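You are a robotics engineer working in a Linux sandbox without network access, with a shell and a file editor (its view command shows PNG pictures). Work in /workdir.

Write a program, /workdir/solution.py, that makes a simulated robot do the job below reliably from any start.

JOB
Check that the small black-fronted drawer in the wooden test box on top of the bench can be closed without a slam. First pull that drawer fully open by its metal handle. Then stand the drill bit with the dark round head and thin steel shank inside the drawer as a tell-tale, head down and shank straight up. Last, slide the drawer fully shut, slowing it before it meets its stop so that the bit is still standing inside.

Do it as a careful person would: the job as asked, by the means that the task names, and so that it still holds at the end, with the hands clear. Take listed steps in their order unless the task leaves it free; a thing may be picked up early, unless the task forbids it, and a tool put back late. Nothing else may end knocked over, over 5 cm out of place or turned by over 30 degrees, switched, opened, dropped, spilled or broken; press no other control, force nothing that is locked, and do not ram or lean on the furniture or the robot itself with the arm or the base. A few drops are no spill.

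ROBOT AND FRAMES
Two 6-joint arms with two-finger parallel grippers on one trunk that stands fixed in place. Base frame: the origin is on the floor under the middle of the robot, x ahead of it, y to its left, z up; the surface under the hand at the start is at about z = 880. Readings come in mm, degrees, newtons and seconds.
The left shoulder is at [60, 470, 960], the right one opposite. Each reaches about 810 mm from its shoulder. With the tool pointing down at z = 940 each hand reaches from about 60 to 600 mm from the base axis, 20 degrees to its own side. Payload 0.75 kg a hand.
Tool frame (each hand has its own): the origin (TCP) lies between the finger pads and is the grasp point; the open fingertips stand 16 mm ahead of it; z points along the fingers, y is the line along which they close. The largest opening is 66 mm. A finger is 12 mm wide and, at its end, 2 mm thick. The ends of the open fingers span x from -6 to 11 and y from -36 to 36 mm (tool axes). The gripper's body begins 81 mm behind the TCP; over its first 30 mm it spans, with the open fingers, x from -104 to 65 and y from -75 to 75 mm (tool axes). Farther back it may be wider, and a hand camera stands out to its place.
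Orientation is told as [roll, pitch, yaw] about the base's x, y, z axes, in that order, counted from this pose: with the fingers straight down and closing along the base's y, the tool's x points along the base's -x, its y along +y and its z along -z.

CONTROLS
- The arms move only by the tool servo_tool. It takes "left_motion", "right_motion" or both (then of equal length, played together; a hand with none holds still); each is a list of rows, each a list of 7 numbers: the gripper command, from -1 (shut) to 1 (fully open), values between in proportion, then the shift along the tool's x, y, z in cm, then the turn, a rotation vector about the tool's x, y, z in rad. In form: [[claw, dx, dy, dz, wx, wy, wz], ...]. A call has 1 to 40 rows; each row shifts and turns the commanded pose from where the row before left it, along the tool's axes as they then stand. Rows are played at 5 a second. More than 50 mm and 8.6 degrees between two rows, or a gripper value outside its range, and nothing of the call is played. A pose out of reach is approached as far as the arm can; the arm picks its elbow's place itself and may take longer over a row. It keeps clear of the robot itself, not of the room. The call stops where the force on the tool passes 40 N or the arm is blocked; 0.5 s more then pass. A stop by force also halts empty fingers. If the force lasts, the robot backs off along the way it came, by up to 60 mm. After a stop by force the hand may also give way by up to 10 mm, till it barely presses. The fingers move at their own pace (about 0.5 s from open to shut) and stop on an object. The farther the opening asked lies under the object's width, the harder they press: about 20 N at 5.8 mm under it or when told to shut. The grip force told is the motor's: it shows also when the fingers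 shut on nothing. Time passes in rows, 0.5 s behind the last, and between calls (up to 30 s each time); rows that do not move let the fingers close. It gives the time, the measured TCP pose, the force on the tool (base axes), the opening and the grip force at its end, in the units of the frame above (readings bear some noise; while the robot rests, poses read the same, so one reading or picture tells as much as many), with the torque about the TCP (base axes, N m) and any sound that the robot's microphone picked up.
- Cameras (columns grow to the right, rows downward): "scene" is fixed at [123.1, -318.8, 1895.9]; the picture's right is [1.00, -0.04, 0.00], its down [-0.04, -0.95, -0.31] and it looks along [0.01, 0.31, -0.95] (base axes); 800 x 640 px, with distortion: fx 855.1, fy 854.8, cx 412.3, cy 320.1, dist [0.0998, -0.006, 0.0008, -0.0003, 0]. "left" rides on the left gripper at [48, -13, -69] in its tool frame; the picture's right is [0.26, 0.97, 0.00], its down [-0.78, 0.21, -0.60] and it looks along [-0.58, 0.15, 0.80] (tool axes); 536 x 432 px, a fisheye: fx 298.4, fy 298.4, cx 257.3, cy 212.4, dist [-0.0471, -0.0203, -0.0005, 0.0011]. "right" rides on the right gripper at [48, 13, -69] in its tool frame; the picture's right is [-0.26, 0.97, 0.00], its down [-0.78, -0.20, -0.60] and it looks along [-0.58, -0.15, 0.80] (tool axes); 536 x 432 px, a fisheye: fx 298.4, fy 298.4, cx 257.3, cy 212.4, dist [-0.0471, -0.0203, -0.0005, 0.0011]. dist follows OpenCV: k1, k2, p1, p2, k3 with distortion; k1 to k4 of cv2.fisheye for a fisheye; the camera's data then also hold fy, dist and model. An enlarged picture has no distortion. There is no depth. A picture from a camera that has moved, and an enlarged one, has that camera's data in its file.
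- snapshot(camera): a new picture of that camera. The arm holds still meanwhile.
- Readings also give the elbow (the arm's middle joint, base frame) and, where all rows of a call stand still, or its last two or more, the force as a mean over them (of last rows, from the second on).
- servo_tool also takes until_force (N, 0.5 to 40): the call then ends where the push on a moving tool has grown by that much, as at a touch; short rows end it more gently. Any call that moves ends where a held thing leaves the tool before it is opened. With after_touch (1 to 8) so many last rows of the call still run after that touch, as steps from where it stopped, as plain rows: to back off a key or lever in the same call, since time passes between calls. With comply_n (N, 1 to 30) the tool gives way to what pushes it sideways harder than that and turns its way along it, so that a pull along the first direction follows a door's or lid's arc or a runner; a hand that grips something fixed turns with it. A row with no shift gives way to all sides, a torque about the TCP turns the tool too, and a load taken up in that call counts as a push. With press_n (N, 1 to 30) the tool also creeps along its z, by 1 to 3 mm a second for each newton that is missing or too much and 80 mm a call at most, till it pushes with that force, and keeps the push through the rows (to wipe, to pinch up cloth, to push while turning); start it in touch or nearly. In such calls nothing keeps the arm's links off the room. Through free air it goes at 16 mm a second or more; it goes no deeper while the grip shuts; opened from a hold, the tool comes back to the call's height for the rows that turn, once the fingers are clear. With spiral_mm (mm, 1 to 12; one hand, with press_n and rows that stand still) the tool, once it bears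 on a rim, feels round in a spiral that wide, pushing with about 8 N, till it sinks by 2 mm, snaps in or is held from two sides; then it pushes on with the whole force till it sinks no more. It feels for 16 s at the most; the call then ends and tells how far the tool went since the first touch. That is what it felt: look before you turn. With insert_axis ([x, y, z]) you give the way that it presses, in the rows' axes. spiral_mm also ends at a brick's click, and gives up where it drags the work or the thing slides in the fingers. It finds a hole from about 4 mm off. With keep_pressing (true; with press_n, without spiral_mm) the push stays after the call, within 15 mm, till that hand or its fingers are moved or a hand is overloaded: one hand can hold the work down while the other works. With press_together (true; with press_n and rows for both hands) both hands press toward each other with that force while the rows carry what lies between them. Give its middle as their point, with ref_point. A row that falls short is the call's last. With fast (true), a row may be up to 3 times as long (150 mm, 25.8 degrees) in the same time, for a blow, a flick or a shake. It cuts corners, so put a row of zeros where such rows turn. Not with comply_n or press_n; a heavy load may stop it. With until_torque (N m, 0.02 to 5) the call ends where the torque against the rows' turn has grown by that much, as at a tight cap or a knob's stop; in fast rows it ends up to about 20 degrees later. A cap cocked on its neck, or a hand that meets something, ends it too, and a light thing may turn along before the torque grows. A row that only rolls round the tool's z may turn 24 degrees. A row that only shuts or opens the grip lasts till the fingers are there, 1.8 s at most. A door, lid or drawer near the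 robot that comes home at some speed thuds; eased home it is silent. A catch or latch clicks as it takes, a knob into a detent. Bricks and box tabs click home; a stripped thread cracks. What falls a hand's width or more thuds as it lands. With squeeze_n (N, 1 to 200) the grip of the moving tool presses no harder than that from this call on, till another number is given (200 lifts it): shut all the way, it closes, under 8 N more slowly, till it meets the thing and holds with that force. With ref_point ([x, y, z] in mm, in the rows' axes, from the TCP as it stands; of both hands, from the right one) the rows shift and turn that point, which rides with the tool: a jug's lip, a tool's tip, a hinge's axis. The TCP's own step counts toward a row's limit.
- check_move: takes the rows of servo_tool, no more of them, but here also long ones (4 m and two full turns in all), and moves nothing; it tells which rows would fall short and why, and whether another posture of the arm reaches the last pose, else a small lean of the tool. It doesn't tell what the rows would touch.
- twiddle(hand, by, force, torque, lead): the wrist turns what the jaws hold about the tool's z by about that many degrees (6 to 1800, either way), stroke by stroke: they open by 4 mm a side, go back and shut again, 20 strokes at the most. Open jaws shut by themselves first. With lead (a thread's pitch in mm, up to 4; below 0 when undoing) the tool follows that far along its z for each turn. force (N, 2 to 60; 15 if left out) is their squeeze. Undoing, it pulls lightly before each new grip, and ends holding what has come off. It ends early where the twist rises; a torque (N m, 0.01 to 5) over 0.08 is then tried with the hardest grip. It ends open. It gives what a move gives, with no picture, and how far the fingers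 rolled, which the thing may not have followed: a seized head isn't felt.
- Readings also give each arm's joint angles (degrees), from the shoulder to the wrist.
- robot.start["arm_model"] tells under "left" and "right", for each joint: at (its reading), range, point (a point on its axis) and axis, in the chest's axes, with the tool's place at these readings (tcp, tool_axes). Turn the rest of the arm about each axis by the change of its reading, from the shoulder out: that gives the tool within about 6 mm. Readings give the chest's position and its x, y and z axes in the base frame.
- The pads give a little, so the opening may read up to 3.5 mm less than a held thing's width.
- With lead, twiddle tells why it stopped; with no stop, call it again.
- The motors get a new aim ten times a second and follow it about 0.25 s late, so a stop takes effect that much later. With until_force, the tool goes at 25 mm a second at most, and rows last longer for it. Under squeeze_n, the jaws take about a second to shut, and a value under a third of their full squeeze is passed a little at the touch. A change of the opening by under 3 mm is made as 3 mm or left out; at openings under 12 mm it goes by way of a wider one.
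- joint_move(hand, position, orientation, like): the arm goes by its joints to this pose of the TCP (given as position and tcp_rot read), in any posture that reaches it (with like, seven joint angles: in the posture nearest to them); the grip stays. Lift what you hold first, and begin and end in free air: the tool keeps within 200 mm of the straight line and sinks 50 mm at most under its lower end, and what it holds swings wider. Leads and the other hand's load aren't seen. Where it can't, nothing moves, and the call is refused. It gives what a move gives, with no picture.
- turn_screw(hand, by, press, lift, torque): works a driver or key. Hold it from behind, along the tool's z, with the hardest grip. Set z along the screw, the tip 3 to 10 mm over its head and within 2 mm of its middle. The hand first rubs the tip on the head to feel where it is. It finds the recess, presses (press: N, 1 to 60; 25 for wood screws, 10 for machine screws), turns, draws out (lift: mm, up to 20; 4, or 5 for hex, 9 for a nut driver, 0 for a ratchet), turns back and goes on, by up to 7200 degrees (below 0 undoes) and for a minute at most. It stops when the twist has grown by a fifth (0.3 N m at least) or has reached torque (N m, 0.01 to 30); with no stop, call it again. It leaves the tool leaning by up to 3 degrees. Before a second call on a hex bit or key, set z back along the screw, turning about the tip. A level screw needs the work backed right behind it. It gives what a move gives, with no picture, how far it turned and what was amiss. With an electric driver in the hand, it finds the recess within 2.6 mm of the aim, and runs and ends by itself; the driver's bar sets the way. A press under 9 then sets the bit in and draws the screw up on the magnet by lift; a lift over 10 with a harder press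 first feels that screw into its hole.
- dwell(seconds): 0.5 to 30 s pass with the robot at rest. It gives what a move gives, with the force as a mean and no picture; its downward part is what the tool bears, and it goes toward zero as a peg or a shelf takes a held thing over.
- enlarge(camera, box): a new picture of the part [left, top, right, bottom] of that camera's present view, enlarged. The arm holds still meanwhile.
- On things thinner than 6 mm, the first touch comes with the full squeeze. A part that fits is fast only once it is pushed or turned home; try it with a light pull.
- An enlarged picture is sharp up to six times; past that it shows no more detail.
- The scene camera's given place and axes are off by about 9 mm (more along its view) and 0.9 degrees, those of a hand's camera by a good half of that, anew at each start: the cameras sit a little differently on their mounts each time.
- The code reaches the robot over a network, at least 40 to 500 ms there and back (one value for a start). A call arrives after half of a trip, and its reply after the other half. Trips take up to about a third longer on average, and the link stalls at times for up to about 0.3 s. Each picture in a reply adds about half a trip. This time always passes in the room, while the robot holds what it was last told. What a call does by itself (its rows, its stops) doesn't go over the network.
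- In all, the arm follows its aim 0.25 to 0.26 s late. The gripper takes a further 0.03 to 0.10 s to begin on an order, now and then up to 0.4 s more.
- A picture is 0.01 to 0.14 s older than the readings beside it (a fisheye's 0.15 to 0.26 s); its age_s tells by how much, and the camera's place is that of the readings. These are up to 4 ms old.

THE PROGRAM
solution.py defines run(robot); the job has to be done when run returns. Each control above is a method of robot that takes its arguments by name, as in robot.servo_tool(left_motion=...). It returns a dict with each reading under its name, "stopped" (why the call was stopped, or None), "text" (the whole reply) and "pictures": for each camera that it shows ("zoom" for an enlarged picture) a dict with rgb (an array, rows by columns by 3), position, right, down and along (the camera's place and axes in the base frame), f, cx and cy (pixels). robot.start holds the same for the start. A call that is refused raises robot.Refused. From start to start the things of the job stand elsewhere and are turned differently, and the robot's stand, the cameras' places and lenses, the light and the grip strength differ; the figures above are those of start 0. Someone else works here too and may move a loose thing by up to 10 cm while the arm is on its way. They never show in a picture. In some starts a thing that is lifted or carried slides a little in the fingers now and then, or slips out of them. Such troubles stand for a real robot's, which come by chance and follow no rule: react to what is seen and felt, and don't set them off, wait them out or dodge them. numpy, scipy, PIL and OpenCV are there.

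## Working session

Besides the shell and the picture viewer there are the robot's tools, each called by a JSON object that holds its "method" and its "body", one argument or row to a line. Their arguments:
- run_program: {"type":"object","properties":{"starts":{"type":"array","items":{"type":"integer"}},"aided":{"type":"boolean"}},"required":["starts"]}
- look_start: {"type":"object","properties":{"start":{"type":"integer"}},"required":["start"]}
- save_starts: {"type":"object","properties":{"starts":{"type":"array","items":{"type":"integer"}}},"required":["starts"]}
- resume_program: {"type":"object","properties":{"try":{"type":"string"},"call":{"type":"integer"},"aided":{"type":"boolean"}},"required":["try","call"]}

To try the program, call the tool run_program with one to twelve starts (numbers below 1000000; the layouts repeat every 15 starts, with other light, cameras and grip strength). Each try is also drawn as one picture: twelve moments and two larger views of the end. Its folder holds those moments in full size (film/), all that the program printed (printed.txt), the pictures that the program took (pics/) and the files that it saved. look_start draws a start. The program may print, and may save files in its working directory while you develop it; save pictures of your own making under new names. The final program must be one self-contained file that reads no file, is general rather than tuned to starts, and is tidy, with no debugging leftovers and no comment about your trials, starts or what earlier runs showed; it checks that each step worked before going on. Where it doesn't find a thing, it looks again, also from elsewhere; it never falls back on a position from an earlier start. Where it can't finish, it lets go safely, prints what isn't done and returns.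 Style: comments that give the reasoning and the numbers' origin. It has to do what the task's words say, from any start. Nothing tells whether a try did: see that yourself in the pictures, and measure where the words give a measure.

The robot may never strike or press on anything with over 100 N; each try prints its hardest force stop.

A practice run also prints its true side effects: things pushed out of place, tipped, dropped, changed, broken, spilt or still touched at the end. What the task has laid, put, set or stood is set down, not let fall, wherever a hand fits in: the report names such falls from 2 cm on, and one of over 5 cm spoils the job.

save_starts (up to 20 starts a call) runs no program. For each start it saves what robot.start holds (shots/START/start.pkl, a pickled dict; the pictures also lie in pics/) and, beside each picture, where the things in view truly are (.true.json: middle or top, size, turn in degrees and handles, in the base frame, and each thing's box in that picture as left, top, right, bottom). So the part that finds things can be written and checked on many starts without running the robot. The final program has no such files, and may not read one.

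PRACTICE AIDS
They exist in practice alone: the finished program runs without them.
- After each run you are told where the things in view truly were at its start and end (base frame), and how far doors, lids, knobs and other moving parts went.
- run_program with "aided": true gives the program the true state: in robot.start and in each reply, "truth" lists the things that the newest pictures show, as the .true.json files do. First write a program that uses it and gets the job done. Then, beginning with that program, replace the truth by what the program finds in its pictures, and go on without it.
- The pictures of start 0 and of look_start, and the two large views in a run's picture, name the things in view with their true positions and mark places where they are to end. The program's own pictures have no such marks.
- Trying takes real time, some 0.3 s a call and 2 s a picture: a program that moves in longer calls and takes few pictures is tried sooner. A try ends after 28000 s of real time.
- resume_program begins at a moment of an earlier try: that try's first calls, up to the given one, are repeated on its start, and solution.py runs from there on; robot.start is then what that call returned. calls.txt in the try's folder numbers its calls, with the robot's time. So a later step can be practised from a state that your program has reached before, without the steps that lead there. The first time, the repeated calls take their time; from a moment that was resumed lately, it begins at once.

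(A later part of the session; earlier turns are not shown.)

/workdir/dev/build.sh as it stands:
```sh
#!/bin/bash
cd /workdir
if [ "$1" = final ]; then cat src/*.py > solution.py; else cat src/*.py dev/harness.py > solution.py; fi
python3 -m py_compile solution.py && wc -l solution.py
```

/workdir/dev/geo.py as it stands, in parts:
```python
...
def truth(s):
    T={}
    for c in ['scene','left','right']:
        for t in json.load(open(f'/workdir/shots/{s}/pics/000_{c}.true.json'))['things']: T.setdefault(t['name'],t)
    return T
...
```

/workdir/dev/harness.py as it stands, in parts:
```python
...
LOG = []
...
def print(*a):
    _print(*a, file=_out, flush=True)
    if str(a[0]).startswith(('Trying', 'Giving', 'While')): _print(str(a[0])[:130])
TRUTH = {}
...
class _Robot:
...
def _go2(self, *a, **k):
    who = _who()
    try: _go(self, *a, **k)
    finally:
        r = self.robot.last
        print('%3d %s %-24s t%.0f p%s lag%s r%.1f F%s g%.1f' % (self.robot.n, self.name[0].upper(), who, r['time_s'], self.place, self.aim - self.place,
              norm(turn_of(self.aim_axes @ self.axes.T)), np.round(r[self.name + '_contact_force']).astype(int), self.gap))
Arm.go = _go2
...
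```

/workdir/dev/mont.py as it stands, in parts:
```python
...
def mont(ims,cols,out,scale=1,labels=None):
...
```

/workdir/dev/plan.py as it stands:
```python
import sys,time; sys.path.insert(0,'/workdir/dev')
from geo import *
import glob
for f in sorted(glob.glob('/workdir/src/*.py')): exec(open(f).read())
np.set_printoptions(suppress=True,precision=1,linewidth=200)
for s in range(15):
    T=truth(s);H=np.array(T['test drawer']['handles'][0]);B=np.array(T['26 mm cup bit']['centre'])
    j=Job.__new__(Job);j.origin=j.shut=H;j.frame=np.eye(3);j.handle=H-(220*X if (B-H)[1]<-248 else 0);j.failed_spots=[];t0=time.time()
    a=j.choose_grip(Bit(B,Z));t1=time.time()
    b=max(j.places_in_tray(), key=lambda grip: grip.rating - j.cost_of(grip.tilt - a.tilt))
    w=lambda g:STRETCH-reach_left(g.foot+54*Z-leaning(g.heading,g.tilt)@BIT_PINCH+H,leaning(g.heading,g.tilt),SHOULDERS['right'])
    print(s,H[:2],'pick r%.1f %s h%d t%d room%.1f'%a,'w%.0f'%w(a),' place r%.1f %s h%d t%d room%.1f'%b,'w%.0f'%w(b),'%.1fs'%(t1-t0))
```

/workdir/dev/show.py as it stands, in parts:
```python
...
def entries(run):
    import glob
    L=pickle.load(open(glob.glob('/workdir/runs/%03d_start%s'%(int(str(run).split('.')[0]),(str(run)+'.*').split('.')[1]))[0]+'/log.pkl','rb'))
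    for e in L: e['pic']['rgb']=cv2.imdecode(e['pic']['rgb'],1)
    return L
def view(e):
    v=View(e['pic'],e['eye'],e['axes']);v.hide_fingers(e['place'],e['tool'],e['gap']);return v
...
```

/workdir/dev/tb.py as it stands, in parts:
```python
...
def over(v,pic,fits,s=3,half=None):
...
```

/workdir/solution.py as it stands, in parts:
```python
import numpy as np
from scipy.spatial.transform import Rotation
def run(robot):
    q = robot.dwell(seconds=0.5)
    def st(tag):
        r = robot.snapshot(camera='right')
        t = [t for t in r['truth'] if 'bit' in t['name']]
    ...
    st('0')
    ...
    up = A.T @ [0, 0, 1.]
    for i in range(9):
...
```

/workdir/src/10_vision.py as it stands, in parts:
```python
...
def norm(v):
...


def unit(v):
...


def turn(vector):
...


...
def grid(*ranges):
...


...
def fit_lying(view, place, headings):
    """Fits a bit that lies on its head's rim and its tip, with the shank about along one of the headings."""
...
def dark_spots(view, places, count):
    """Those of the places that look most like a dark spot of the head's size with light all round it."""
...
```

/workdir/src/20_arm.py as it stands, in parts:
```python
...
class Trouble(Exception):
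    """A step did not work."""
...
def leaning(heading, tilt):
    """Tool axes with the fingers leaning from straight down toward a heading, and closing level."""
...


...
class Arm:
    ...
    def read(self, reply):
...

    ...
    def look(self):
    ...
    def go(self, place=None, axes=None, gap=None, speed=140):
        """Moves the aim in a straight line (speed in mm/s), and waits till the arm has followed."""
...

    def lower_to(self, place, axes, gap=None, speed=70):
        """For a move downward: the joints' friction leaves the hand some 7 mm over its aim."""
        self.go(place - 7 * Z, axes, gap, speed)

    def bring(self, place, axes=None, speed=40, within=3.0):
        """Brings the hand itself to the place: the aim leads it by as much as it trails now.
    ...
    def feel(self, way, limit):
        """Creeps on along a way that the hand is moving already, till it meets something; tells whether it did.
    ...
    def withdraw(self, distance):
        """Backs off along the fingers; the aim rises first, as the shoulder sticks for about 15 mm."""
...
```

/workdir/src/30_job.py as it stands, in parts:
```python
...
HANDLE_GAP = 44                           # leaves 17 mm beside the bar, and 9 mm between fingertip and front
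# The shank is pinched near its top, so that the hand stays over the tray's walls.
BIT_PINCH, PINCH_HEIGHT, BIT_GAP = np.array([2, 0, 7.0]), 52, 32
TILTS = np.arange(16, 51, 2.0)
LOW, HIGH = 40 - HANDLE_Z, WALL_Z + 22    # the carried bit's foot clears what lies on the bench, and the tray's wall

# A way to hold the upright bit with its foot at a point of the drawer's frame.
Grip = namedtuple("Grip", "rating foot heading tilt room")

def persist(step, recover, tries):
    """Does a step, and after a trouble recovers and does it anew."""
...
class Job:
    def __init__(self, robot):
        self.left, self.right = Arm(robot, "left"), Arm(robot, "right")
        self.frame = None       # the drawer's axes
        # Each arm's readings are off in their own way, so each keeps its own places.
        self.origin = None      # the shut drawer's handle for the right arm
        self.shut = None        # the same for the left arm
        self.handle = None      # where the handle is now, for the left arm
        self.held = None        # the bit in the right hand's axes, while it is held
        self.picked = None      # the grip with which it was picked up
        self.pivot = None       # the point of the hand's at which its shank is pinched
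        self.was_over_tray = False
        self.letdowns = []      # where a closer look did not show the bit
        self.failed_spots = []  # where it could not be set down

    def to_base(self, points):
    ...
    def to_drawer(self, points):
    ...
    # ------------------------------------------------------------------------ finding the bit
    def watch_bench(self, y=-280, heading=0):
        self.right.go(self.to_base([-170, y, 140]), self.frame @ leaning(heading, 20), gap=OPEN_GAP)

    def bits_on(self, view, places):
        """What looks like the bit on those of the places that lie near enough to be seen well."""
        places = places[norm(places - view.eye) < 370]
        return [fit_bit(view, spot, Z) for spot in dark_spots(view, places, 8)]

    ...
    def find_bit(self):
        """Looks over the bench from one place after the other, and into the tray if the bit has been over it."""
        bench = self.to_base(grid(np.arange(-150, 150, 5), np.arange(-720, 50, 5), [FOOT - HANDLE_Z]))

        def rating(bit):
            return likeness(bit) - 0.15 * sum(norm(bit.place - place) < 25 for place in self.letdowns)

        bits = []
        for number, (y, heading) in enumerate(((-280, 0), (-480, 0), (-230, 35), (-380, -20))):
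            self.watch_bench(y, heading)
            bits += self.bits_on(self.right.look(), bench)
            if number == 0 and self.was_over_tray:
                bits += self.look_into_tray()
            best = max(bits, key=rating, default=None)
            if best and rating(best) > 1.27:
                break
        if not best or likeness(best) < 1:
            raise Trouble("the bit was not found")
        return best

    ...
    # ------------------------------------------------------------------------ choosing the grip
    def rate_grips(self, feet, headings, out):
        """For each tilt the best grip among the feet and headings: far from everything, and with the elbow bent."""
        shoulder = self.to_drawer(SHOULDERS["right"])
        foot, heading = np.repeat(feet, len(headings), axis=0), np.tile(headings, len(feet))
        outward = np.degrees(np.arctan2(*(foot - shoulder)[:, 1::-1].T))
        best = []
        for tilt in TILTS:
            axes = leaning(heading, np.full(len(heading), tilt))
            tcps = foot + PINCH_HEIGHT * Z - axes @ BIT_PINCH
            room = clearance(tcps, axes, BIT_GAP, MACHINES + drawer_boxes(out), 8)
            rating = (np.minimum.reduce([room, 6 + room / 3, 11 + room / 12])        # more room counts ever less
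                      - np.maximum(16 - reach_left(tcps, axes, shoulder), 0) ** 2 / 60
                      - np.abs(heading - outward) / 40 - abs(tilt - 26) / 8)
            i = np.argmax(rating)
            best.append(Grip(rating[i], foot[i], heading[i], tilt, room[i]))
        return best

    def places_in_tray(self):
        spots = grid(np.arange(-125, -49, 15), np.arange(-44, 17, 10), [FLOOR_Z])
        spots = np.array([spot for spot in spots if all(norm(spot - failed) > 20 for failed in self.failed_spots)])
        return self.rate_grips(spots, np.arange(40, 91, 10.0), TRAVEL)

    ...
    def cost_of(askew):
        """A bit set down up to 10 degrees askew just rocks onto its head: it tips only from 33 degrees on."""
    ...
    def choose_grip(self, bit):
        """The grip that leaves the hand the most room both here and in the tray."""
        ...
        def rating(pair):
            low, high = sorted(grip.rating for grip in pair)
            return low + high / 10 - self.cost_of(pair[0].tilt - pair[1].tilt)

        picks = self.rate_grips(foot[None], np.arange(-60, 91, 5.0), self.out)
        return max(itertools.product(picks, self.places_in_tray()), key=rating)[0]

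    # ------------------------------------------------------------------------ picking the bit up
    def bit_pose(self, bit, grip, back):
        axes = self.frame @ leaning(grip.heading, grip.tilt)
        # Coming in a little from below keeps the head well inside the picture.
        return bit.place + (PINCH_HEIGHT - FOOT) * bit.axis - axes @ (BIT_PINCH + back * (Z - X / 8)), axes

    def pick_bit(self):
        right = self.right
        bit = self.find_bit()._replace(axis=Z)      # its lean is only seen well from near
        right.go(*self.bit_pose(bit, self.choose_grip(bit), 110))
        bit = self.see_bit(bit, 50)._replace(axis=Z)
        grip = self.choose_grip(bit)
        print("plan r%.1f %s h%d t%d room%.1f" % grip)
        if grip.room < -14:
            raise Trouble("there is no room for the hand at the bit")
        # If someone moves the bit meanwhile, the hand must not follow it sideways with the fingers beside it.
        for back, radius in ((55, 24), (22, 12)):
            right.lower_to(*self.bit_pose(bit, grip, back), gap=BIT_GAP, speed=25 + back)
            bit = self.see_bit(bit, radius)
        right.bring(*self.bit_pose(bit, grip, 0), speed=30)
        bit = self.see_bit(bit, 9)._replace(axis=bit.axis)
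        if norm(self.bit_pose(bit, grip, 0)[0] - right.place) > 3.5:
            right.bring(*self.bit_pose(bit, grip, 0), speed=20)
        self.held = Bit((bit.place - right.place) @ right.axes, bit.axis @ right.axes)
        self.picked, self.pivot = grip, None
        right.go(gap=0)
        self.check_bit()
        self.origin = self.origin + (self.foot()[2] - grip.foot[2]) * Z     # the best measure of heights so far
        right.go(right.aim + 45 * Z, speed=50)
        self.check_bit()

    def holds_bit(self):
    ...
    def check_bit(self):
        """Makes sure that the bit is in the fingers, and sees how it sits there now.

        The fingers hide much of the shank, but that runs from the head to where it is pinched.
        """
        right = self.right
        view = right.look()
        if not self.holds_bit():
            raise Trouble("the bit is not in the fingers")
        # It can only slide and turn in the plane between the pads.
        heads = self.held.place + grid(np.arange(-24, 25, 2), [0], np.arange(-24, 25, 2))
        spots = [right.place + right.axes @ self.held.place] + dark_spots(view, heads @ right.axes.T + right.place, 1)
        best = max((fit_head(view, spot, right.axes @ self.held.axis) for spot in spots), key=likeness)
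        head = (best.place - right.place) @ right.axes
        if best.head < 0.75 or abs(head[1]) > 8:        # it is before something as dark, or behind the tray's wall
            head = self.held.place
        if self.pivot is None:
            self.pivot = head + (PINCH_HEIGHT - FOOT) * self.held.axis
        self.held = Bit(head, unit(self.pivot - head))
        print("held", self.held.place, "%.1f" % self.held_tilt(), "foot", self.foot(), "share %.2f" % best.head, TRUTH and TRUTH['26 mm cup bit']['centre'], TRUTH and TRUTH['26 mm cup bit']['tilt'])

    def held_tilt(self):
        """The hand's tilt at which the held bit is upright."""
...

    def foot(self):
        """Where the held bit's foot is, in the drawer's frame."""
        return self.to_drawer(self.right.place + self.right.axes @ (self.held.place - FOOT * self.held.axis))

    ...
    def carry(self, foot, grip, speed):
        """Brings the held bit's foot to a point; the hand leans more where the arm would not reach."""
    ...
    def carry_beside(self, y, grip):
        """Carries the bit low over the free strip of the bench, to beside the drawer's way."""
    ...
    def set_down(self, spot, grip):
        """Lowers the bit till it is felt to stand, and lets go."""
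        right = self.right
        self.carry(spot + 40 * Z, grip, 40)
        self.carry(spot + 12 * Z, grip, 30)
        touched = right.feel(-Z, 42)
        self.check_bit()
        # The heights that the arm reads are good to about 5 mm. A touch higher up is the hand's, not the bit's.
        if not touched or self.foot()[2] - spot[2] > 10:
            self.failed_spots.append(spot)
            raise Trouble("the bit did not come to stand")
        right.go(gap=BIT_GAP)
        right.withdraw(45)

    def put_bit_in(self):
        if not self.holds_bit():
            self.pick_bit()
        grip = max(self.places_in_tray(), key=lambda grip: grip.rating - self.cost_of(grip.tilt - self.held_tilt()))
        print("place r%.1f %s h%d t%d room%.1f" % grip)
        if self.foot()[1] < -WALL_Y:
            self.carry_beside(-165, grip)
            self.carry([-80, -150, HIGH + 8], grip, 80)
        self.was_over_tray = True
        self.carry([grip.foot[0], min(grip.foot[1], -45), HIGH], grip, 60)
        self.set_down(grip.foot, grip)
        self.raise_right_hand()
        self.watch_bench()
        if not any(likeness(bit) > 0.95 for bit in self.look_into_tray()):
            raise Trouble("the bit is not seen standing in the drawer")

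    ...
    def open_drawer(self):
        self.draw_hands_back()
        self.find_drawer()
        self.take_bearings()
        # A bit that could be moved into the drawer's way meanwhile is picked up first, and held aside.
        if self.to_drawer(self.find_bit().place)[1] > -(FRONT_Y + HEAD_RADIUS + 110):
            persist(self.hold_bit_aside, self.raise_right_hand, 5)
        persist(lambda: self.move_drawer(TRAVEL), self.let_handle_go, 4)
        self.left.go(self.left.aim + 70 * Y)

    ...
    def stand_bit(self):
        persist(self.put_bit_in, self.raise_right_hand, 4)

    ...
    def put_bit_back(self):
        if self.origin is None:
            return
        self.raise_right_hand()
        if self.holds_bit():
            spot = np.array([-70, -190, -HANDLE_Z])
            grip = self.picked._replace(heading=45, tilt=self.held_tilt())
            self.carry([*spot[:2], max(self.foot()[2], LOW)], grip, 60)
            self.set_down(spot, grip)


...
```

```bash
cd /workdir; python3 - <<'E'
p='src/20_arm.py';s=open(p).read()
s=s.replace('''    def lower_to(self''','''    def squeeze(self, newtons):
        """Shuts the fingers with no more than this force, which holds from now on."""
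        self.asked_gap = 0
        self.read(self.robot.servo_tool(**{self.name + "_motion": [[-1] + [0] * 6] * 3}, squeeze_n=newtons))

    def lower_to(self''')
open(p,'w').write(s)
E
cat > dev/resume.py <<'E'

def resumed(robot):
    """Builds a Job at a resumed moment, from the truth."""
    R = _Robot(robot); st = dict(R.servo_tool(left_motion=[[1]+[0]*6]*2, right_motion=[[1]+[0]*6]*2)); st['pictures'] = {}
    for c in ('scene', 'left', 'right'): st['pictures'].update(R.snapshot(camera=c)['pictures'])
    R.start = st; job = Job(R); t = TRUTH['test drawer']
    job.frame = np.eye(3); job.handle = np.array(t['handles'][0], float); job.shut = job.origin = job.handle + t['now'] * X
    return job
E
cat > dev/exp.py <<'E'

def run(robot):
    job = resumed(robot); right = job.right; T = lambda: (TRUTH['26 mm cup bit']['centre'], TRUTH['26 mm cup bit']['tilt'])
    try:
        v = right.look(); pl = grid(np.arange(200,500,5),np.arange(-400,0,5),[893])
        bit = max((fit_lying(v, p, np.arange(0, 360, 30)) for p in dark_spots(v, pl, 3)), key=likeness)
        def pose(bit, back):
            h = np.degrees(np.arctan2(bit.axis[1], bit.axis[0]))
            A = leaning(h, 0); return bit.place + 45 * bit.axis - A @ [4, 0, 9 + back], A, h
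        for back in (100, 45, 18):
            p, A, h = pose(bit, back); right.lower_to(p, A, gap=32 if back < 60 else None, speed=25 + back)
            v = right.look(); near = np.arange(-24, 25, 3)
            bit = max((fit_lying(v, p, [h]) for p in [bit.place] + dark_spots(v, bit.place + grid(near, near, [0]), 2)), key=likeness)
            _print(back, bit.place + 27.5 * bit.axis - T()[0], bit.axis * 100, '%.2f %.2f' % bit[2:])
        right.bring(*pose(bit, 8)[:2], speed=25)
        _print('touch', right.feel(-Z, 25), right.place, right.aim - right.place)
        right.squeeze(SQ); right.look(); _print('gap', right.gap, right.robot.last.get('right_grip_force'), T())
        for i in range(4):
            right.go(right.aim + 24 * Z, speed=30); f = right.robot.last['right_grip_force']; right.look(); _print(right.place, right.gap, f, T())
        right.go(axes=leaning(h, 15)); right.look(); _print(right.place, right.gap, T())
        right.squeeze(1); right.look(); _print(right.place, right.gap, T())
        right.squeeze(200); right.look(); _print(right.place, right.gap, T())
    finally: pickle.dump(LOG, open('log.pkl', 'wb'))
SQ = 2
E
cat src/*.py dev/harness.py dev/resume.py dev/exp.py > solution.py; python3 -m py_compile solution.py; sed -n '97,100p' runs/013_start6/calls.txt
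```

```text
97 170.8 s servo_tool
98 174.1 s servo_tool
99 174.3 s snapshot
100 177.3 s servo_tool
```

{"method": "resume_program", "body": {
  "try": "013_start6",
  "call": 98,
  "aided": true
}}

```text
start 6: the program crashed; ended at 184 s after 8 calls; force stops 1, the hardest at 40 N; side effects: cup bit tipped; 26 mm cup bit was let fall 3 cm into its place; picture: runs/016_start6/film.png
truly, at the start (base frame, mm): test drawer middle [523.0, 160.0, 937.0], slid to 0.0 (shut 0.0, open 220.0); 26 mm cup bit middle [359.0, -197.0, 914.0], turned 110.0 degrees; runner tester switch middle [397.0, -40.0, 978.0], turned to -0.0 degrees (shut 0.0, open 90.0); runner tester zero button middle [403.0, -40.0, 920.0], slid to -0.0 (shut 0.0, open 5.0); grooved carcass middle [370.0, 502.0, 927.0], turned 180.0 degrees; branding press ram middle [469.0, -310.0, 1043.0], slid to -0.0 (shut 0.0, open 44.0); dowels drawer middle [444.0, 94.0, 716.0], slid to 0.0 (shut 0.0, open 336.0)
truly, at the end (base frame, mm): test drawer middle [303.0, 160.0, 937.0], slid to 220.0 (shut 0.0, open 220.0); 26 mm cup bit middle [386.0, -144.0, 890.0], turned 147.0 degrees; test drawer tray top [319.0, 160.0, 919.0], turned -90.0 degrees; runner tester switch middle [397.0, -40.0, 978.0], turned to -0.0 degrees (shut 0.0, open 90.0); branding press ram middle [469.0, -310.0, 1043.0], slid to -0.0 (shut 0.0, open 44.0); dowels drawer middle [444.0, 94.0, 716.0], slid to 0.0 (shut 0.0, open 336.0); die heater switch middle [347.0, -465.0, 928.0], turned to -0.0 degrees (shut 0.0, open 90.0); blank plaque middle [289.0, -480.0, 889.0], turned -90.0 degrees; branding press lever middle [473.0, -365.0, 1280.0], turned to -0.0 degrees (shut 0.0, open 80.0); grooved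 carcass middle [370.0, 502.0, 927.0], turned 180.0 degrees
truly, parts that move: test drawer slides from 0 (shut) to 220 (open) mm: 0 at the start, 0 to 220 on the way, 220 at the end; runner tester switch turns from 0 (shut) to 90 (open) degrees: -0 at the start, -0 to -0 on the way, -0 at the end; runner tester zero button slides from 0 (shut) to 5 (open) mm: -0 at the start, -0 to -0 on the way, -0 at the end; branding press ram slides from 0 (shut) to 44 (open) mm: -0 at the start, -0 to -0 on the way, -0 at the end; dowels drawer slides from 0 (shut) to 336 (open) mm: 0 at the start, 0 to 0 on the way, 0 at the end; die heater switch turns from 0 (shut) to 90 (open) degrees: -0 at the start, -0 to -0 on the way, -0 at the end; latches drawer slides from 0 (shut) to 336 (open) mm: 0 at the start, 0 to 0 on the way, 0 at the end; branding press lever turns from 0 (shut) to 80 (open) degrees: -0 at the start, -0 to -0 on the way, -0 at the end
100 [-1.7 -3.8 -2. ] [ 55.1  82.2 -14.4] 0.78 0.38
Traceback (most recent call last):
  File "solution.py", line 1099, in run
    p, A, h = pose(bit, back); right.lower_to(p, A, gap=32 if back < 60 else None, speed=25 + back)
                               ~~~~~~~~~~~~~~^^^^^^^^^^^^^^^^^^^^^^^^^^^^^^^^^^^^^^^^^^^^^^^^^^^^^^
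  File "solution.py", line 477, in lower_to
    self.go(place - 7 * Z, axes, gap, speed)
    ~~~~~~~^^^^^^^^^^^^^^^^^^^^^^^^^^^^^^^^^
  File "solution.py", line 1038, in _go2
    try: _go(self, *a, **k)
         ~~~^^^^^^^^^^^^^^^
  File "solution.py", line 467, in go
    raise Stopped(reply["stopped"])
<run_path>.Stopped: stopped in row 5 (right hand): the force on the tool passed its limit at 40 N (the readings are from after the stop); the commanded pose is now the measured one
```

```bash
cd /workdir; cut -c1-170 runs/016_start6/trace.txt | grep -v "bit err" | tail; python3 - <<'E'
import sys; sys.path.insert(0,'/workdir/dev')
from show import *
L=entries('16.6')
for e in L: print(e['n'],[(t['centre'],t['yaw']) for t in e['truth'] if 'bit' in t['name']])
mont([e['pic']['rgb'] for e in L],2,'/workdir/view/a.png',1,[str(e['n']) for e in L])
E
ls runs/016_start6/film
```

```text
  6 R lower_to<<module>        t181 p[ 399.9 -131.9  976.3] lag[ 1.3 -0.3  0.2] r0.3 F[-17 -16  -6] g66.0
   !! 8 stopped in row 5 (right hand): the force on the tool passed its limit at 40 N (the readings are from after the stop); the commanded pose is now the measured one [
  8 R lower_to<<module>        t184 p[ 405.1 -126.4  974.4] lag[0. 0. 0.] r0.0 F[-10 -10  -6] g32.0
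5 [([386.0, -144.0, 890.0], 147.0)]
7 [([386.0, -144.0, 890.0], 147.0)]
00_160s.png
01_160s.png
02_169s.png
03_169s.png
04_169s.png
05_169s.png
06_175s.png
07_175s.png
08_175s.png
09_175s.png
10_184s.png
11_184s.png
```

View /workdir/view/a.png

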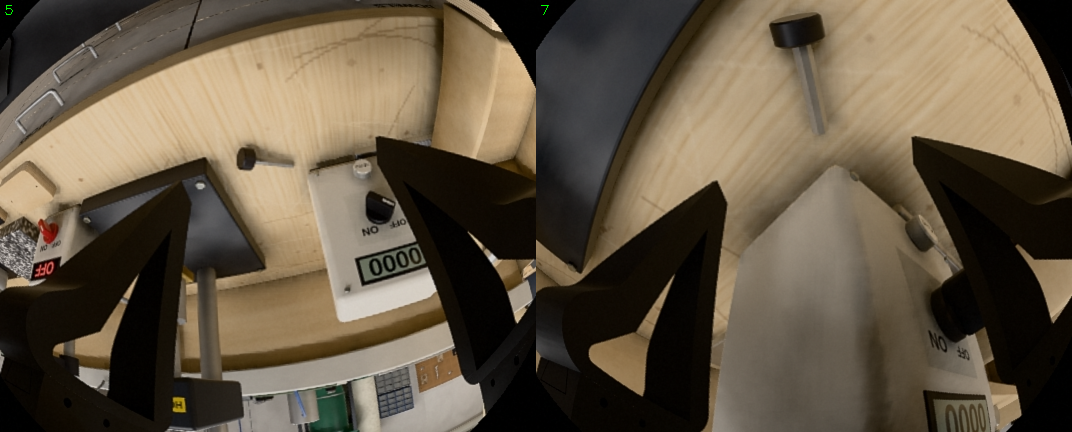

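```bash
cd /workdir; python3 - <<'E'
p='dev/exp.py';s=open(p).read()
s=s.replace("A = leaning(h, 0);","A = leaning(h, 34);").replace("[4, 0, 9 + back]","[6, 0, 9 + back]").replace("leaning(h, 15)","leaning(h, 30)")
s=s.replace("right.go(right.aim + 24 * Z, speed=30)","right.go(right.aim + 24 * Z - 10 * unit(bit.axis * [1,1,0]), speed=30)")
s=s.replace("            _print(back,","            LOG[-1]['fits'] = LOG[-1]['fits'][-1:]; _print(back,")
open(p,'w').write(s)
E
cat src/*.py dev/harness.py dev/resume.py dev/exp.py > solution.py; python3 -m py_compile solution.py
```

```text
(no output)
```

{"method": "resume_program", "body": {
  "try": "013_start6",
  "call": 98,
  "aided": true
}}

```text
start 6: the program crashed; ended at 204 s after 24 calls; force stops 0; side effects: cup bit tipped; picture: runs/017_start6/film.png
truly, at the start (base frame, mm): test drawer middle [523.0, 160.0, 937.0], slid to 0.0 (shut 0.0, open 220.0); 26 mm cup bit middle [359.0, -197.0, 914.0], turned 110.0 degrees; runner tester switch middle [397.0, -40.0, 978.0], turned to -0.0 degrees (shut 0.0, open 90.0); runner tester zero button middle [403.0, -40.0, 920.0], slid to -0.0 (shut 0.0, open 5.0); grooved carcass middle [370.0, 502.0, 927.0], turned 180.0 degrees; branding press ram middle [469.0, -310.0, 1043.0], slid to -0.0 (shut 0.0, open 44.0); dowels drawer middle [444.0, 94.0, 716.0], slid to 0.0 (shut 0.0, open 336.0)
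truly, at the end (base frame, mm): test drawer middle [303.0, 160.0, 937.0], slid to 220.0 (shut 0.0, open 220.0); 26 mm cup bit middle [388.0, -134.0, 890.0], turned 147.0 degrees; test drawer tray top [319.0, 160.0, 919.0], turned -90.0 degrees; runner tester switch middle [397.0, -40.0, 978.0], turned to -0.0 degrees (shut 0.0, open 90.0); runner tester zero button middle [403.0, -40.0, 920.0], slid to -0.0 (shut 0.0, open 5.0); branding press ram middle [469.0, -310.0, 1043.0], slid to -0.0 (shut 0.0, open 44.0); die heater switch middle [347.0, -465.0, 928.0], turned to -0.0 degrees (shut 0.0, open 90.0); blank plaque middle [289.0, -480.0, 889.0], turned -90.0 degrees; dowels drawer middle [444.0, 94.0, 716.0], slid to 0.0 (shut 0.0, open 336.0); branding press lever middle [473.0, -365.0, 1280.0], turned to -0.0 degrees (shut 0.0, open 80.0); grooved carcass middle [370.0, 502.0, 927.0], turned 180.0 degrees; latches drawer middle [444.0, -500.0, 716.0], slid to 0.0 (shut 0.0, open 336.0)
truly, parts that move: test drawer slides from 0 (shut) to 220 (open) mm: 0 at the start, 0 to 220 on the way, 220 at the end; runner tester switch turns from 0 (shut) to 90 (open) degrees: -0 at the start, -0 to -0 on the way, -0 at the end; runner tester zero button slides from 0 (shut) to 5 (open) mm: -0 at the start, -0 to -0 on the way, -0 at the end; branding press ram slides from 0 (shut) to 44 (open) mm: -0 at the start, -0 to -0 on the way, -0 at the end; dowels drawer slides from 0 (shut) to 336 (open) mm: 0 at the start, 0 to 0 on the way, 0 at the end; die heater switch turns from 0 (shut) to 90 (open) degrees: -0 at the start, -0 to -0 on the way, -0 at the end; branding press lever turns from 0 (shut) to 80 (open) degrees: -0 at the start, -0 to -0 on the way, -0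 at the end; latches drawer slides from 0 (shut) to 336 (open) mm: 0 at the start, 0 to 0 on the way, 0 at the end
100 [ 1.9 -0.2 -4.4] [ 55.2  82.1 -14.4] 0.99 0.59
45 [ 2.5 -1.7 -2.5] [ 55.2  82.1 -14.4] 0.87 0.70
18 [ 2.6 -1.9 -1.8] [ 55.2  82.1 -14.4] 0.85 0.55
touch True [ 396.7 -134.4  903.9] [-0.3  1.1 -2.9]
gap 9.3 None ([386.0, -144.0, 890.0], 98)
[ 390.8 -140.4  910.5] 9.3 3.7 ([379.0, -149.0, 894.0], 88)
[ 385.1 -147.6  934.6] 9.5 3.3 ([375.0, -155.0, 910.0], 61)
Traceback (most recent call last):
  File "solution.py", line 1107, in run
    right.go(right.aim + 24 * Z - 10 * unit(bit.axis * [1,1,0]), speed=30); f = right.robot.last['right_grip_force']; right.look(); _print(right.place, right.gap, f, T())
    ~~~~~~~~^^^^^^^^^^^^^^^^^^^^^^^^^^^^^^^^^^^^^^^^^^^^^^^^^^^^^^^^^^^^^^
  File "solution.py", line 1038, in _go2
    try: _go(self, *a, **k)
         ~~~^^^^^^^^^^^^^^^
  File "solution.py", line 467, in go
    raise Stopped(reply["stopped"])
<run_path>.Stopped: stopped in row 5 (right hand): the held thing left the tool; the commanded pose is now the measured one
```

```bash
cd /workdir; grep -n "carry" runs/012_start5/trace.txt | head -4 | cut -c1-130; cat > dev/exp.py <<'E'

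def run(robot):
    R = _Robot(robot)
    q = R.dwell(seconds=0.5); A = Rotation.from_euler('xyz', q['right_tcp_rot'], degrees=True).as_matrix() @ TOOL_DOWN
    w = A.T @ (A[:, 1] * np.radians(-7)); up = A.T @ Z
    R.servo_tool(right_motion=[[-1, *(-0.3 * up).tolist(), *w.tolist()]] * 7)
    R.servo_tool(right_motion=[[1] + [0] * 6] * 3 + [[1, 0, 0, -2, 0, 0, 0]] * 4)
    job = resumed(robot); right = job.right; T = lambda: (TRUTH['26 mm cup bit']['centre'], TRUTH['26 mm cup bit']['tilt'])
    try:
      for sq, at, tilt in TRIALS:
       try:
        job.watch_bench()
        v = right.look(); pl = job.to_base(grid(np.arange(-130,30,5),np.arange(-450,-100,5),[-54]))
        bit = max((fit_lying(v, p, np.arange(0, 360, 30)) for p in dark_spots(v, pl, 3)), key=likeness)
        _print('--', sq, at, tilt, job.to_drawer(bit.place), bit.axis * 100, T())
        if T()[1] < 90 or job.to_drawer(bit.place)[0] > -15: break
        def pose(bit, back):
            h = np.degrees(np.arctan2(bit.axis[1], bit.axis[0]))
            g = h if abs(h - 30) < 90 else (h + 360) % 360 - 180
            A = leaning(g, tilt); return bit.place + (at - 7) * bit.axis - A @ [4, 0, 9 + back], A, h, g
        for back in (100, 45, 18):
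            p, A, h, g = pose(bit, back); right.lower_to(p, A, gap=32 if back < 60 else None, speed=25 + back)
            v = right.look(); near = np.arange(-24, 25, 3)
            bit = max((fit_lying(v, p, [h]) for p in [bit.place] + dark_spots(v, bit.place + grid(near, near, [0]), 2)), key=likeness)
            LOG[-1]['fits'] = LOG[-1]['fits'][-1:]
        right.bring(*pose(bit, 8)[:2], speed=25)
        right.feel(-Z, 25)
        right.squeeze(sq); right.look(); out = [(right.gap, right.place[2].round())]
        for i in range(5):
            right.go(right.aim + 16 * Z - (4 + 2 * i) * unit(bit.axis * [1,1,0]), speed=25); f = right.robot.last['right_grip_force']; right.look()
            out.append((f, int(norm(right.place + right.axes @ [4, 0, 9] - T()[0])), T()[0][2], T()[1]))
        _print(out); out = []
        right.squeeze(200); right.look(); _print(right.gap, T())
        right.go(right.aim - 25 * Z, right.aim_axes @ turn(-40 * Y), speed=30); right.go(gap=40)
       except Trouble as e: _print(out, e)
       right.withdraw(70)
    finally: pickle.dump(LOG, open('log.pkl', 'wb'))
TRIALS = [(2, 48, 0), (4, 48, 0), (1, 44, 0)]
E
cat src/*.py dev/harness.py dev/resume.py dev/exp.py > solution.py; python3 -m py_compile solution.py
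```

```text
36: 25 R carry<carry_beside       t44 p[368.  -72.6 969.5] lag[-0.5 -1.4 12.5] r1.1 F[10 18 -1] g5.4
40: 27 R carry<carry_beside       t47 p[ 354.8 -137.6  974.5] lag[-0.1 -2.7  7.5] r1.0 F[ 9 15  0] g5.4
74: 54 R carry<carry_beside       t94 p[345.8 -54.2 984.1] lag[ 1.5  4.4 -1.1] r0.3 F[ -9 -14  -2] g5.4
78: 56 R carry<put_bit_in         t97 p[ 337.4  -33.7 1057.4] lag[-0.  -0.5 19.1] r1.9 F[  0  -1 -11] g5.4
```

{"method": "resume_program", "body": {
  "try": "012_start5",
  "call": 28,
  "aided": true
}}

```text
start 5: the program crashed; ended at 186 s after 95 calls; force stops 2, the hardest at 40 N; side effects: cup bit tipped; cup bit was dropped, not set down; 26 mm cup bit was let fall 8 cm into its place; picture: runs/018_start5/film.png
truly, at the start (base frame, mm): test drawer middle [573.0, 110.0, 937.0], slid to 0.0 (shut 0.0, open 220.0); 26 mm cup bit middle [385.0, -74.0, 914.0], turned 124.0 degrees; runner tester switch middle [447.0, -90.0, 978.0], turned to -0.0 degrees (shut 0.0, open 90.0); runner tester zero button middle [453.0, -90.0, 920.0], slid to -0.0 (shut 0.0, open 5.0); blank plaque middle [339.0, -294.0, 889.0], turned -90.0 degrees; branding press ram middle [519.0, -360.0, 1043.0], slid to -0.0 (shut 0.0, open 44.0); dowels drawer middle [494.0, 44.0, 716.0], slid to 0.0 (shut 0.0, open 336.0)
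truly, at the end (base frame, mm): test drawer middle [573.0, 110.0, 937.0], slid to 0.0 (shut 0.0, open 220.0); 26 mm cup bit middle [299.0, -166.0, 888.0], turned 114.0 degrees; runner tester switch middle [447.0, -90.0, 978.0], turned to -0.0 degrees (shut 0.0, open 90.0); runner tester zero button middle [453.0, -90.0, 920.0], slid to -0.0 (shut 0.0, open 5.0); blank plaque middle [339.0, -294.0, 889.0], turned -90.0 degrees; branding press ram middle [519.0, -360.0, 1043.0], slid to -0.0 (shut 0.0, open 44.0); dowels drawer middle [494.0, 44.0, 716.0], slid to 0.0 (shut 0.0, open 336.0); die heater switch middle [397.0, -515.0, 928.0], turned to -0.0 degrees (shut 0.0, open 90.0); grooved carcass middle [420.0, 452.0, 927.0], turned 180.0 degrees
truly, parts that move: test drawer slides from 0 (shut) to 220 (open) mm: 0 at the start, 0 to 0 on the way, 0 at the end; runner tester switch turns from 0 (shut) to 90 (open) degrees: -0 at the start, -0 to -0 on the way, -0 at the end; runner tester zero button slides from 0 (shut) to 5 (open) mm: -0 at the start, -0 to -0 on the way, -0 at the end; branding press ram slides from 0 (shut) to 44 (open) mm: -0 at the start, -0 to -0 on the way, -0 at the end; dowels drawer slides from 0 (shut) to 336 (open) mm: 0 at the start, 0 to 0 on the way, 0 at the end; die heater switch turns from 0 (shut) to 90 (open) degrees: -0 at the start, -0 to -0 on the way, -0 at the end; screws drawer slides from 0 (shut) to 336 (open) mm: 0 at the start, 0 to 0 on the way, 0 at the end; branding press lever turns from 0 (shut) to 80 (open) degrees: -0 at the start, -0 to -0 on the way, -0 at the end
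-- 2 48 0 [ -32.4 -249.4  -55.6] [-86.4 -48.4 -14. ] ([350.0, -152.0, 890.0], 98)
[(9.2, np.float64(899.0)), (12.5, 11, 899.0, 97), (12.8, 10, 912.0, 97), (12.3, 10, 928.0, 96)] stopped in row 4 (right hand): the force on the tool passed its limit at 40 N (the readings are from after the stop); the commanded pose is now the measured one
-- 4 48 0 [ -51.8 -260.5  -54.6] [-89.7 -41.8 -14.1] ([331.0, -161.0, 890.0], 98)
[(9.5, np.float64(899.0)), (2.7, 10, 894.0, 87), (3.0, 10, 905.0, 68), (3.1, 12, 921.0, 62), (2.5, 12, 941.0, 59), (2.2, 12, 957.0, 57)]
8.8 ([360.0, -146.0, 957.0], 57)
-- 1 44 0 [ -29.2 -254.9  -55. ] [-90.1 -41.  -14. ] ([352.0, -155.0, 890.0], 98)
[(9.5, np.float64(908.0)), (0.9, 13, 895.0, 85), (1.2, 16, 904.0, 69)] stopped in row 4 (right hand): the force on the tool passed its limit at 40 N (the readings are from after the stop); the commanded pose is now the measured one
Traceback (most recent call last):
  File "solution.py", line 1124, in run
    right.withdraw(70)
    ~~~~~~~~~~~~~~^^^^
  File "solution.py", line 518, in withdraw
    self.go(self.aim - distance * self.aim_axes[:, 2], speed=50)
    ~~~~~~~^^^^^^^^^^^^^^^^^^^^^^^^^^^^^^^^^^^^^^^^^^^^^^^^^^^^^
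  File "solution.py", line 1038, in _go2
    try: _go(self, *a, **k)
         ~~~^^^^^^^^^^^^^^^
  File "solution.py", line 467, in go
    raise Stopped(reply["stopped"])
<run_path>.Stopped: stopped in row 5 (right hand): the held thing left the tool; the commanded pose is now the measured one
```

```bash
cd /workdir; python3 - <<'E'
p='src/20_arm.py';s=open(p).read()
a=s.index("    def squeeze(self");b=s.index("    def lower_to(self");s=s[:a]+s[b:]
open(p,'w').write(s)
p='src/30_job.py';s=open(p).read()
def R(a,b):
    global s
    assert s.count(a)==1,(a,s.count(a)); s=s.replace(a,b)
R('''# The shank is pinched near its top, so that the hand stays over the tray's walls.
BIT_PINCH, PINCH_HEIGHT, BIT_GAP = np.array([2, 0, 7.0]), 52, 32
TILTS = np.arange(16, 51, 2.0)
''','''BIT_PINCH, BIT_GAP = np.array([2, 0, 7.0]), 32
# The lower the shank is pinched, the further it can slide before it is lost. At 36 mm the fingertips
# are still 10 mm over the head; at 52 mm the hand has more room over the tray's walls.
PINCH_HEIGHTS = (36, 44, 52)
TILTS = np.arange(12, 51, 2.0)
''')
R('"rating foot heading tilt room"','"rating foot heading tilt height room"')
R('''        self.was_over_tray = False
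''','''        self.regrips = 0
        self.was_over_tray = False
''')
R("places = places[norm(places - view.eye) < 370]","places = places[norm(places - view.eye) < 430]")
R('''    def watch_bench(self, y=-280, heading=0):
        self.right.go(self.to_base([-170, y, 140])''','''    def watch_bench(self, x=-150, y=-280, heading=0):
        self.right.go(self.to_base([x, y, 140])''')
R('''        for number, (y, heading) in enumerate(((-280, 0), (-480, 0), (-230, 35), (-380, -20))):
            self.watch_bench(y, heading)''','''        for number, lookout in enumerate(((-150, -280, 0), (-150, -480, 0), (-130, -230, 35), (-100, -380, -20))):
            self.watch_bench(*lookout)''')
R("def rate_grips(self, feet, headings, out):","def rate_grips(self, feet, headings, height, out):")
R("tcps = foot + PINCH_HEIGHT * Z","tcps = foot + height * Z")
R("Grip(rating[i], foot[i], heading[i], tilt, room[i])","Grip(rating[i], foot[i], heading[i], tilt, height, room[i])")
R("def places_in_tray(self):","def places_in_tray(self, height):")
R("np.arange(40, 91, 10.0), TRAVEL)","np.arange(40, 91, 10.0), height, TRAVEL)")
R('''            return low + high / 10 - self.cost_of(pair[0].tilt - pair[1].tilt)

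        picks = self.rate_grips(foot[None], np.arange(-60, 91, 5.0), self.out)
        return max(itertools.product(picks, self.places_in_tray()), key=rating)[0]
''','''            return low + high / 10 - self.cost_of(pair[0].tilt - pair[1].tilt) - pair[0].height / 3

        pairs = []
        for height in PINCH_HEIGHTS:
            picks = self.rate_grips(foot[None], np.arange(-60, 91, 5.0), height, self.out)
            pairs += itertools.product(picks, self.places_in_tray(height))
        return max(pairs, key=rating)[0]
''')
R("return bit.place + (PINCH_HEIGHT - FOOT) * bit.axis","return bit.place + (grip.height - FOOT) * bit.axis")
R('print("plan r%.1f %s h%d t%d room%.1f" % grip)','print("plan r%.1f %s h%d t%d H%d room%.1f" % grip)')
R('print("place r%.1f %s h%d t%d room%.1f" % grip)','print("place r%.1f %s h%d t%d H%d room%.1f" % grip)')
R("        right.go(right.aim + 45 * Z, speed=50)\n","        right.go(right.aim + 42 * Z, speed=20)\n")
R("grid(np.arange(-24, 25, 2), [0], np.arange(-24, 25, 2))","grid(np.arange(-24, 33, 2), [0], np.arange(-24, 41, 2))")
R("self.pivot = head + (PINCH_HEIGHT - FOOT) * self.held.axis","self.pivot = head + (self.picked.height - FOOT) * self.held.axis")
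R('''    def foot(self):''','''    def held_height(self):
        """How far from its foot the bit is pinched now."""
        return norm(self.pivot - self.held.place) + FOOT

    def foot(self):''')
R('''"%.1f" % self.held_tilt(), "foot"''','''"%.1f H%.0f" % (self.held_tilt(), self.held_height()), "foot"''')
R('''        if not self.holds_bit():
            self.pick_bit()
        grip = max(self.places_in_tray(), key=lambda grip: grip.rating - self.cost_of(grip.tilt - self.held_tilt()))
        print("place r%.1f %s h%d t%d H%d room%.1f" % grip)
        if self.foot()[1] < -WALL_Y:
            self.carry_beside(-165, grip)
''','''        if not self.holds_bit():
            self.pick_bit()
            self.mend_grip(self.picked.foot, self.picked)
        grip = max(self.places_in_tray(self.held_height()),
                   key=lambda grip: grip.rating - self.cost_of(grip.tilt - self.held_tilt()))
        print("place r%.1f %s h%d t%d H%d room%.1f" % grip)
        if self.foot()[1] < -WALL_Y:
            self.carry_beside(-165, grip)
            self.mend_grip(FREE_SPOT, grip._replace(heading=30))
''')
R('''    def put_bit_in(self):''','''    def mend_grip(self, spot, grip):
        """Sets a bit that has slid far in the fingers down, to be gripped anew; but not over and over."""
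        if self.held_height() > self.picked.height + 10 and self.regrips < 3:
            self.regrips += 1
            self.set_down(spot, grip._replace(tilt=self.held_tilt()))
            raise Trouble("the bit slid in the fingers")

    def put_bit_in(self):''')
R("        self.carry(spot + 40 * Z, grip, 40)\n","        self.carry(spot + np.clip(self.foot()[2] - spot[2], 25, 40) * Z, grip, 40)\n")
R('''
# A way to hold''','''FREE_SPOT = np.array([-70, -190, -HANDLE_Z])        # on the bench, beside the drawer's way

# A way to hold''')
R('''            spot = np.array([-70, -190, -HANDLE_Z])
            grip = self.picked._replace(heading=45, tilt=self.held_tilt())
            self.carry([*spot[:2], max(self.foot()[2], LOW)], grip, 60)
            self.set_down(spot, grip)''','''            grip = self.picked._replace(heading=30, tilt=self.held_tilt())
            self.carry([*FREE_SPOT[:2], max(self.foot()[2], LOW)], grip, 60)
            self.set_down(FREE_SPOT, grip)''')
R('''            self.pick_bit()
        self.carry_beside(-260''','''            self.pick_bit()
            self.mend_grip(self.picked.foot, self.picked)
        self.carry_beside(-260''')
R("persist(self.put_bit_in, self.raise_right_hand, 4)","persist(self.put_bit_in, self.raise_right_hand, 8)")
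R("persist(self.hold_bit_aside, self.raise_right_hand, 5)","persist(self.hold_bit_aside, self.raise_right_hand, 8)")
open(p,'w').write(s)
p='dev/plan.py';s=open(p).read()
s=s.replace("j.places_in_tray()","j.places_in_tray(a.height)").replace("t%d room","t%d H%d room").replace("g.foot+54*Z","g.foot+g.height*Z")
open(p,'w').write(s)
E
python3 dev/plan.py
```

```text
0 [368. 110.] pick r14.1 [ -77. -376.  -68.] h40 t28 H36 room40.1 w255  place r12.0 [-80.  16. -29.] h70 t28 H36 room21.0 w571 8.9s
1 [368. 160.] pick r16.2 [-107. -488.  -68.] h-5 t28 H36 room77.6 w231  place r8.9 [-110.  -34.  -29.] h90 t28 H36 room11.0 w567 8.5s
2 [468. 160.] pick r-2.2 [  13. -165.  -68.] h-5 t38 H36 room1.4 w573  place r-1.4 [-110.  -34.  -29.] h80 t38 H36 room0.8 w570 8.4s
3 [418. 160.] pick r16.4 [ -89. -236.  -68.] h40 t34 H44 room81.4 w393  place r7.9 [-110.  -34.  -29.] h90 t34 H44 room11.0 w570 9.3s
4 [468.  60.] pick r15.1 [ -77. -178.  -68.] h40 t26 H36 room51.2 w420  place r12.3 [-65.  -4. -29.] h50 t26 H36 room20.3 w570 7.5s
5 [418. 110.] pick r11.3 [ -33. -184.  -68.] h30 t32 H36 room19.8 w434  place r9.7 [-65.  -4. -29.] h50 t32 H36 room14.5 w568 6.2s
6 [368. 160.] pick r9.4 [  -9. -357.  -68.] h40 t26 H52 room10.4 w354  place r10.1 [-95. -44. -29.] h90 t26 H52 room18.8 w576 7.4s
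7 [368. 160.] pick r17.4 [-101. -291.  -68.] h50 t28 H36 room82.6 w334  place r8.9 [-110.  -34.  -29.] h90 t28 H36 room11.0 w567 6.1s
8 [368. 160.] pick r8.4 [  33. -343.  -68.] h40 t30 H44 room8.9 w373  place r10.0 [-95. -34. -29.] h90 t30 H44 room15.2 w569 6.4s
9 [368. 160.] pick r10.8 [ -43. -485.  -68.] h0 t28 H36 room17.2 w263  place r8.9 [-110.  -34.  -29.] h90 t28 H36 room11.0 w567 7.3s
10 [368. 110.] pick r8.7 [  -7. -259.  -68.] h0 t38 H36 room16.1 w385  place r8.7 [-50.  16. -29.] h60 t38 H36 room13.0 w548 7.9s
11 [368. 110.] pick r15.1 [ -89. -396.  -68.] h40 t28 H36 room51.7 w236  place r12.0 [-80.  16. -29.] h70 t28 H36 room21.0 w571 8.1s
12 [368. 160.] pick r12.8 [ -60. -416.  -68.] h40 t28 H36 room24.5 w271  place r8.9 [-110.  -34.  -29.] h90 t28 H36 room11.0 w567 8.4s
13 [468.  60.] pick r17.1 [-103. -149.  -68.] h35 t26 H36 room77.6 w428  place r12.3 [-65.  -4. -29.] h50 t26 H36 room20.3 w570 8.2s
14 [368. 110.] pick r15.6 [-111. -530.  -68.] h5 t28 H36 room60.8 w178  place r12.0 [-80.  16. -29.] h70 t28 H36 room21.0 w571 8.4s
```

```bash
cd /workdir; cat > dev/plan2.py <<'E'
import sys,time; sys.path.insert(0,'/workdir/dev')
from geo import *
import glob
for f in sorted(glob.glob('/workdir/src/*.py')): exec(open(f).read())
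np.set_printoptions(suppress=True,precision=1,linewidth=200)
for s in (2,):
  for hh in (36,44,52):
    PINCH_HEIGHTS=(hh,)
    T=truth(s);H=np.array(T['test drawer']['handles'][0]);B=np.array(T['26 mm cup bit']['centre'])
    j=Job.__new__(Job);j.origin=j.shut=H;j.frame=np.eye(3);j.handle=H-(220*X if (B-H)[1]<-248 else 0);j.failed_spots=[];t0=time.time()
    a=j.choose_grip(Bit(B,Z));t1=time.time()
    b=max(j.places_in_tray(a.height), key=lambda grip: grip.rating - j.cost_of(grip.tilt - a.tilt))
    print(s,H[:2],'pick r%.1f %s h%d t%d H%d room%.1f'%a,' place r%.1f %s h%d t%d H%d room%.1f'%b,'%.1fs'%(t1-t0))
E
python3 dev/plan2.py; uptime
```

```text
2 [468. 160.] pick r-2.2 [  13. -165.  -68.] h-5 t38 H36 room1.4  place r-1.4 [-110.  -34.  -29.] h80 t38 H36 room0.8 2.2s
2 [468. 160.] pick r-1.4 [  13. -165.  -68.] h0 t44 H44 room2.0  place r2.7 [-110.  -34.  -29.] h90 t42 H44 room5.6 2.1s
2 [468. 160.] pick r-1.7 [  13. -165.  -68.] h-5 t48 H52 room2.3  place r6.1 [-110.  -34.  -29.] h90 t44 H52 room9.1 2.1s
 09:07:38 up  2:25,  0 users,  load average: 0.79, 0.55, 0.42
```

```bash
cd /workdir; sed -i 's|return low + high / 10 - self.cost_of(pair\[0\].tilt - pair\[1\].tilt) - pair\[0\].height / 3|return low + high / 2 - self.cost_of(pair[0].tilt - pair[1].tilt) - pair[0].height / 4|' src/30_job.py; sed -i 's/^        r = self.robot.last$/        r = self.robot.last; self.gf = r[self.name + "_grip_force"]/; s/ g%.1f'"'"' % (self.robot.n/ g%.1f f%.0f'"'"' % (self.robot.n/; s/astype(int), self.gap))/astype(int), self.gap, self.gf))/' dev/harness.py; grep -n "f%.0f" dev/harness.py | cut -c1-150; python3 dev/plan.py | cut -c1-140 | awk '{print $1,$0}' | grep -E "H(44|52)" | cut -c1-150; dev/build.sh
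```

```text
39:        print('%3d %s %-24s t%.0f p%s lag%s r%.1f F%s g%.1f f%.0f' % (self.robot.n, self.name[0].upper(), who, r['time_s'], self.place, self.aim - 
2 2 [468. 160.] pick r-2.0 [  13. -165.  -68.] h-5 t42 H44 room1.4 w568  place r2.7 [-110.  -34.  -29.] h90 t42 H44 room5.6 w570 7.6s
3 3 [418. 160.] pick r16.4 [ -89. -236.  -68.] h40 t34 H44 room81.4 w393  place r7.9 [-110.  -34.  -29.] h90 t34 H44 room11.0 w570 7.5s
6 6 [368. 160.] pick r9.1 [  -9. -357.  -68.] h40 t28 H52 room10.3 w347  place r11.3 [-95. -34. -29.] h80 t28 H52 room20.0 w573 7.3s
8 8 [368. 160.] pick r8.4 [  33. -343.  -68.] h40 t30 H44 room8.9 w373  place r10.0 [-95. -34. -29.] h90 t30 H44 room15.2 w569 7.4s
10 10 [368. 110.] pick r10.0 [  -7. -259.  -68.] h5 t38 H44 room19.5 w379  place r10.6 [-50.  16. -29.] h60 t38 H44 room18.7 w551 7.3s
1096 solution.py
```

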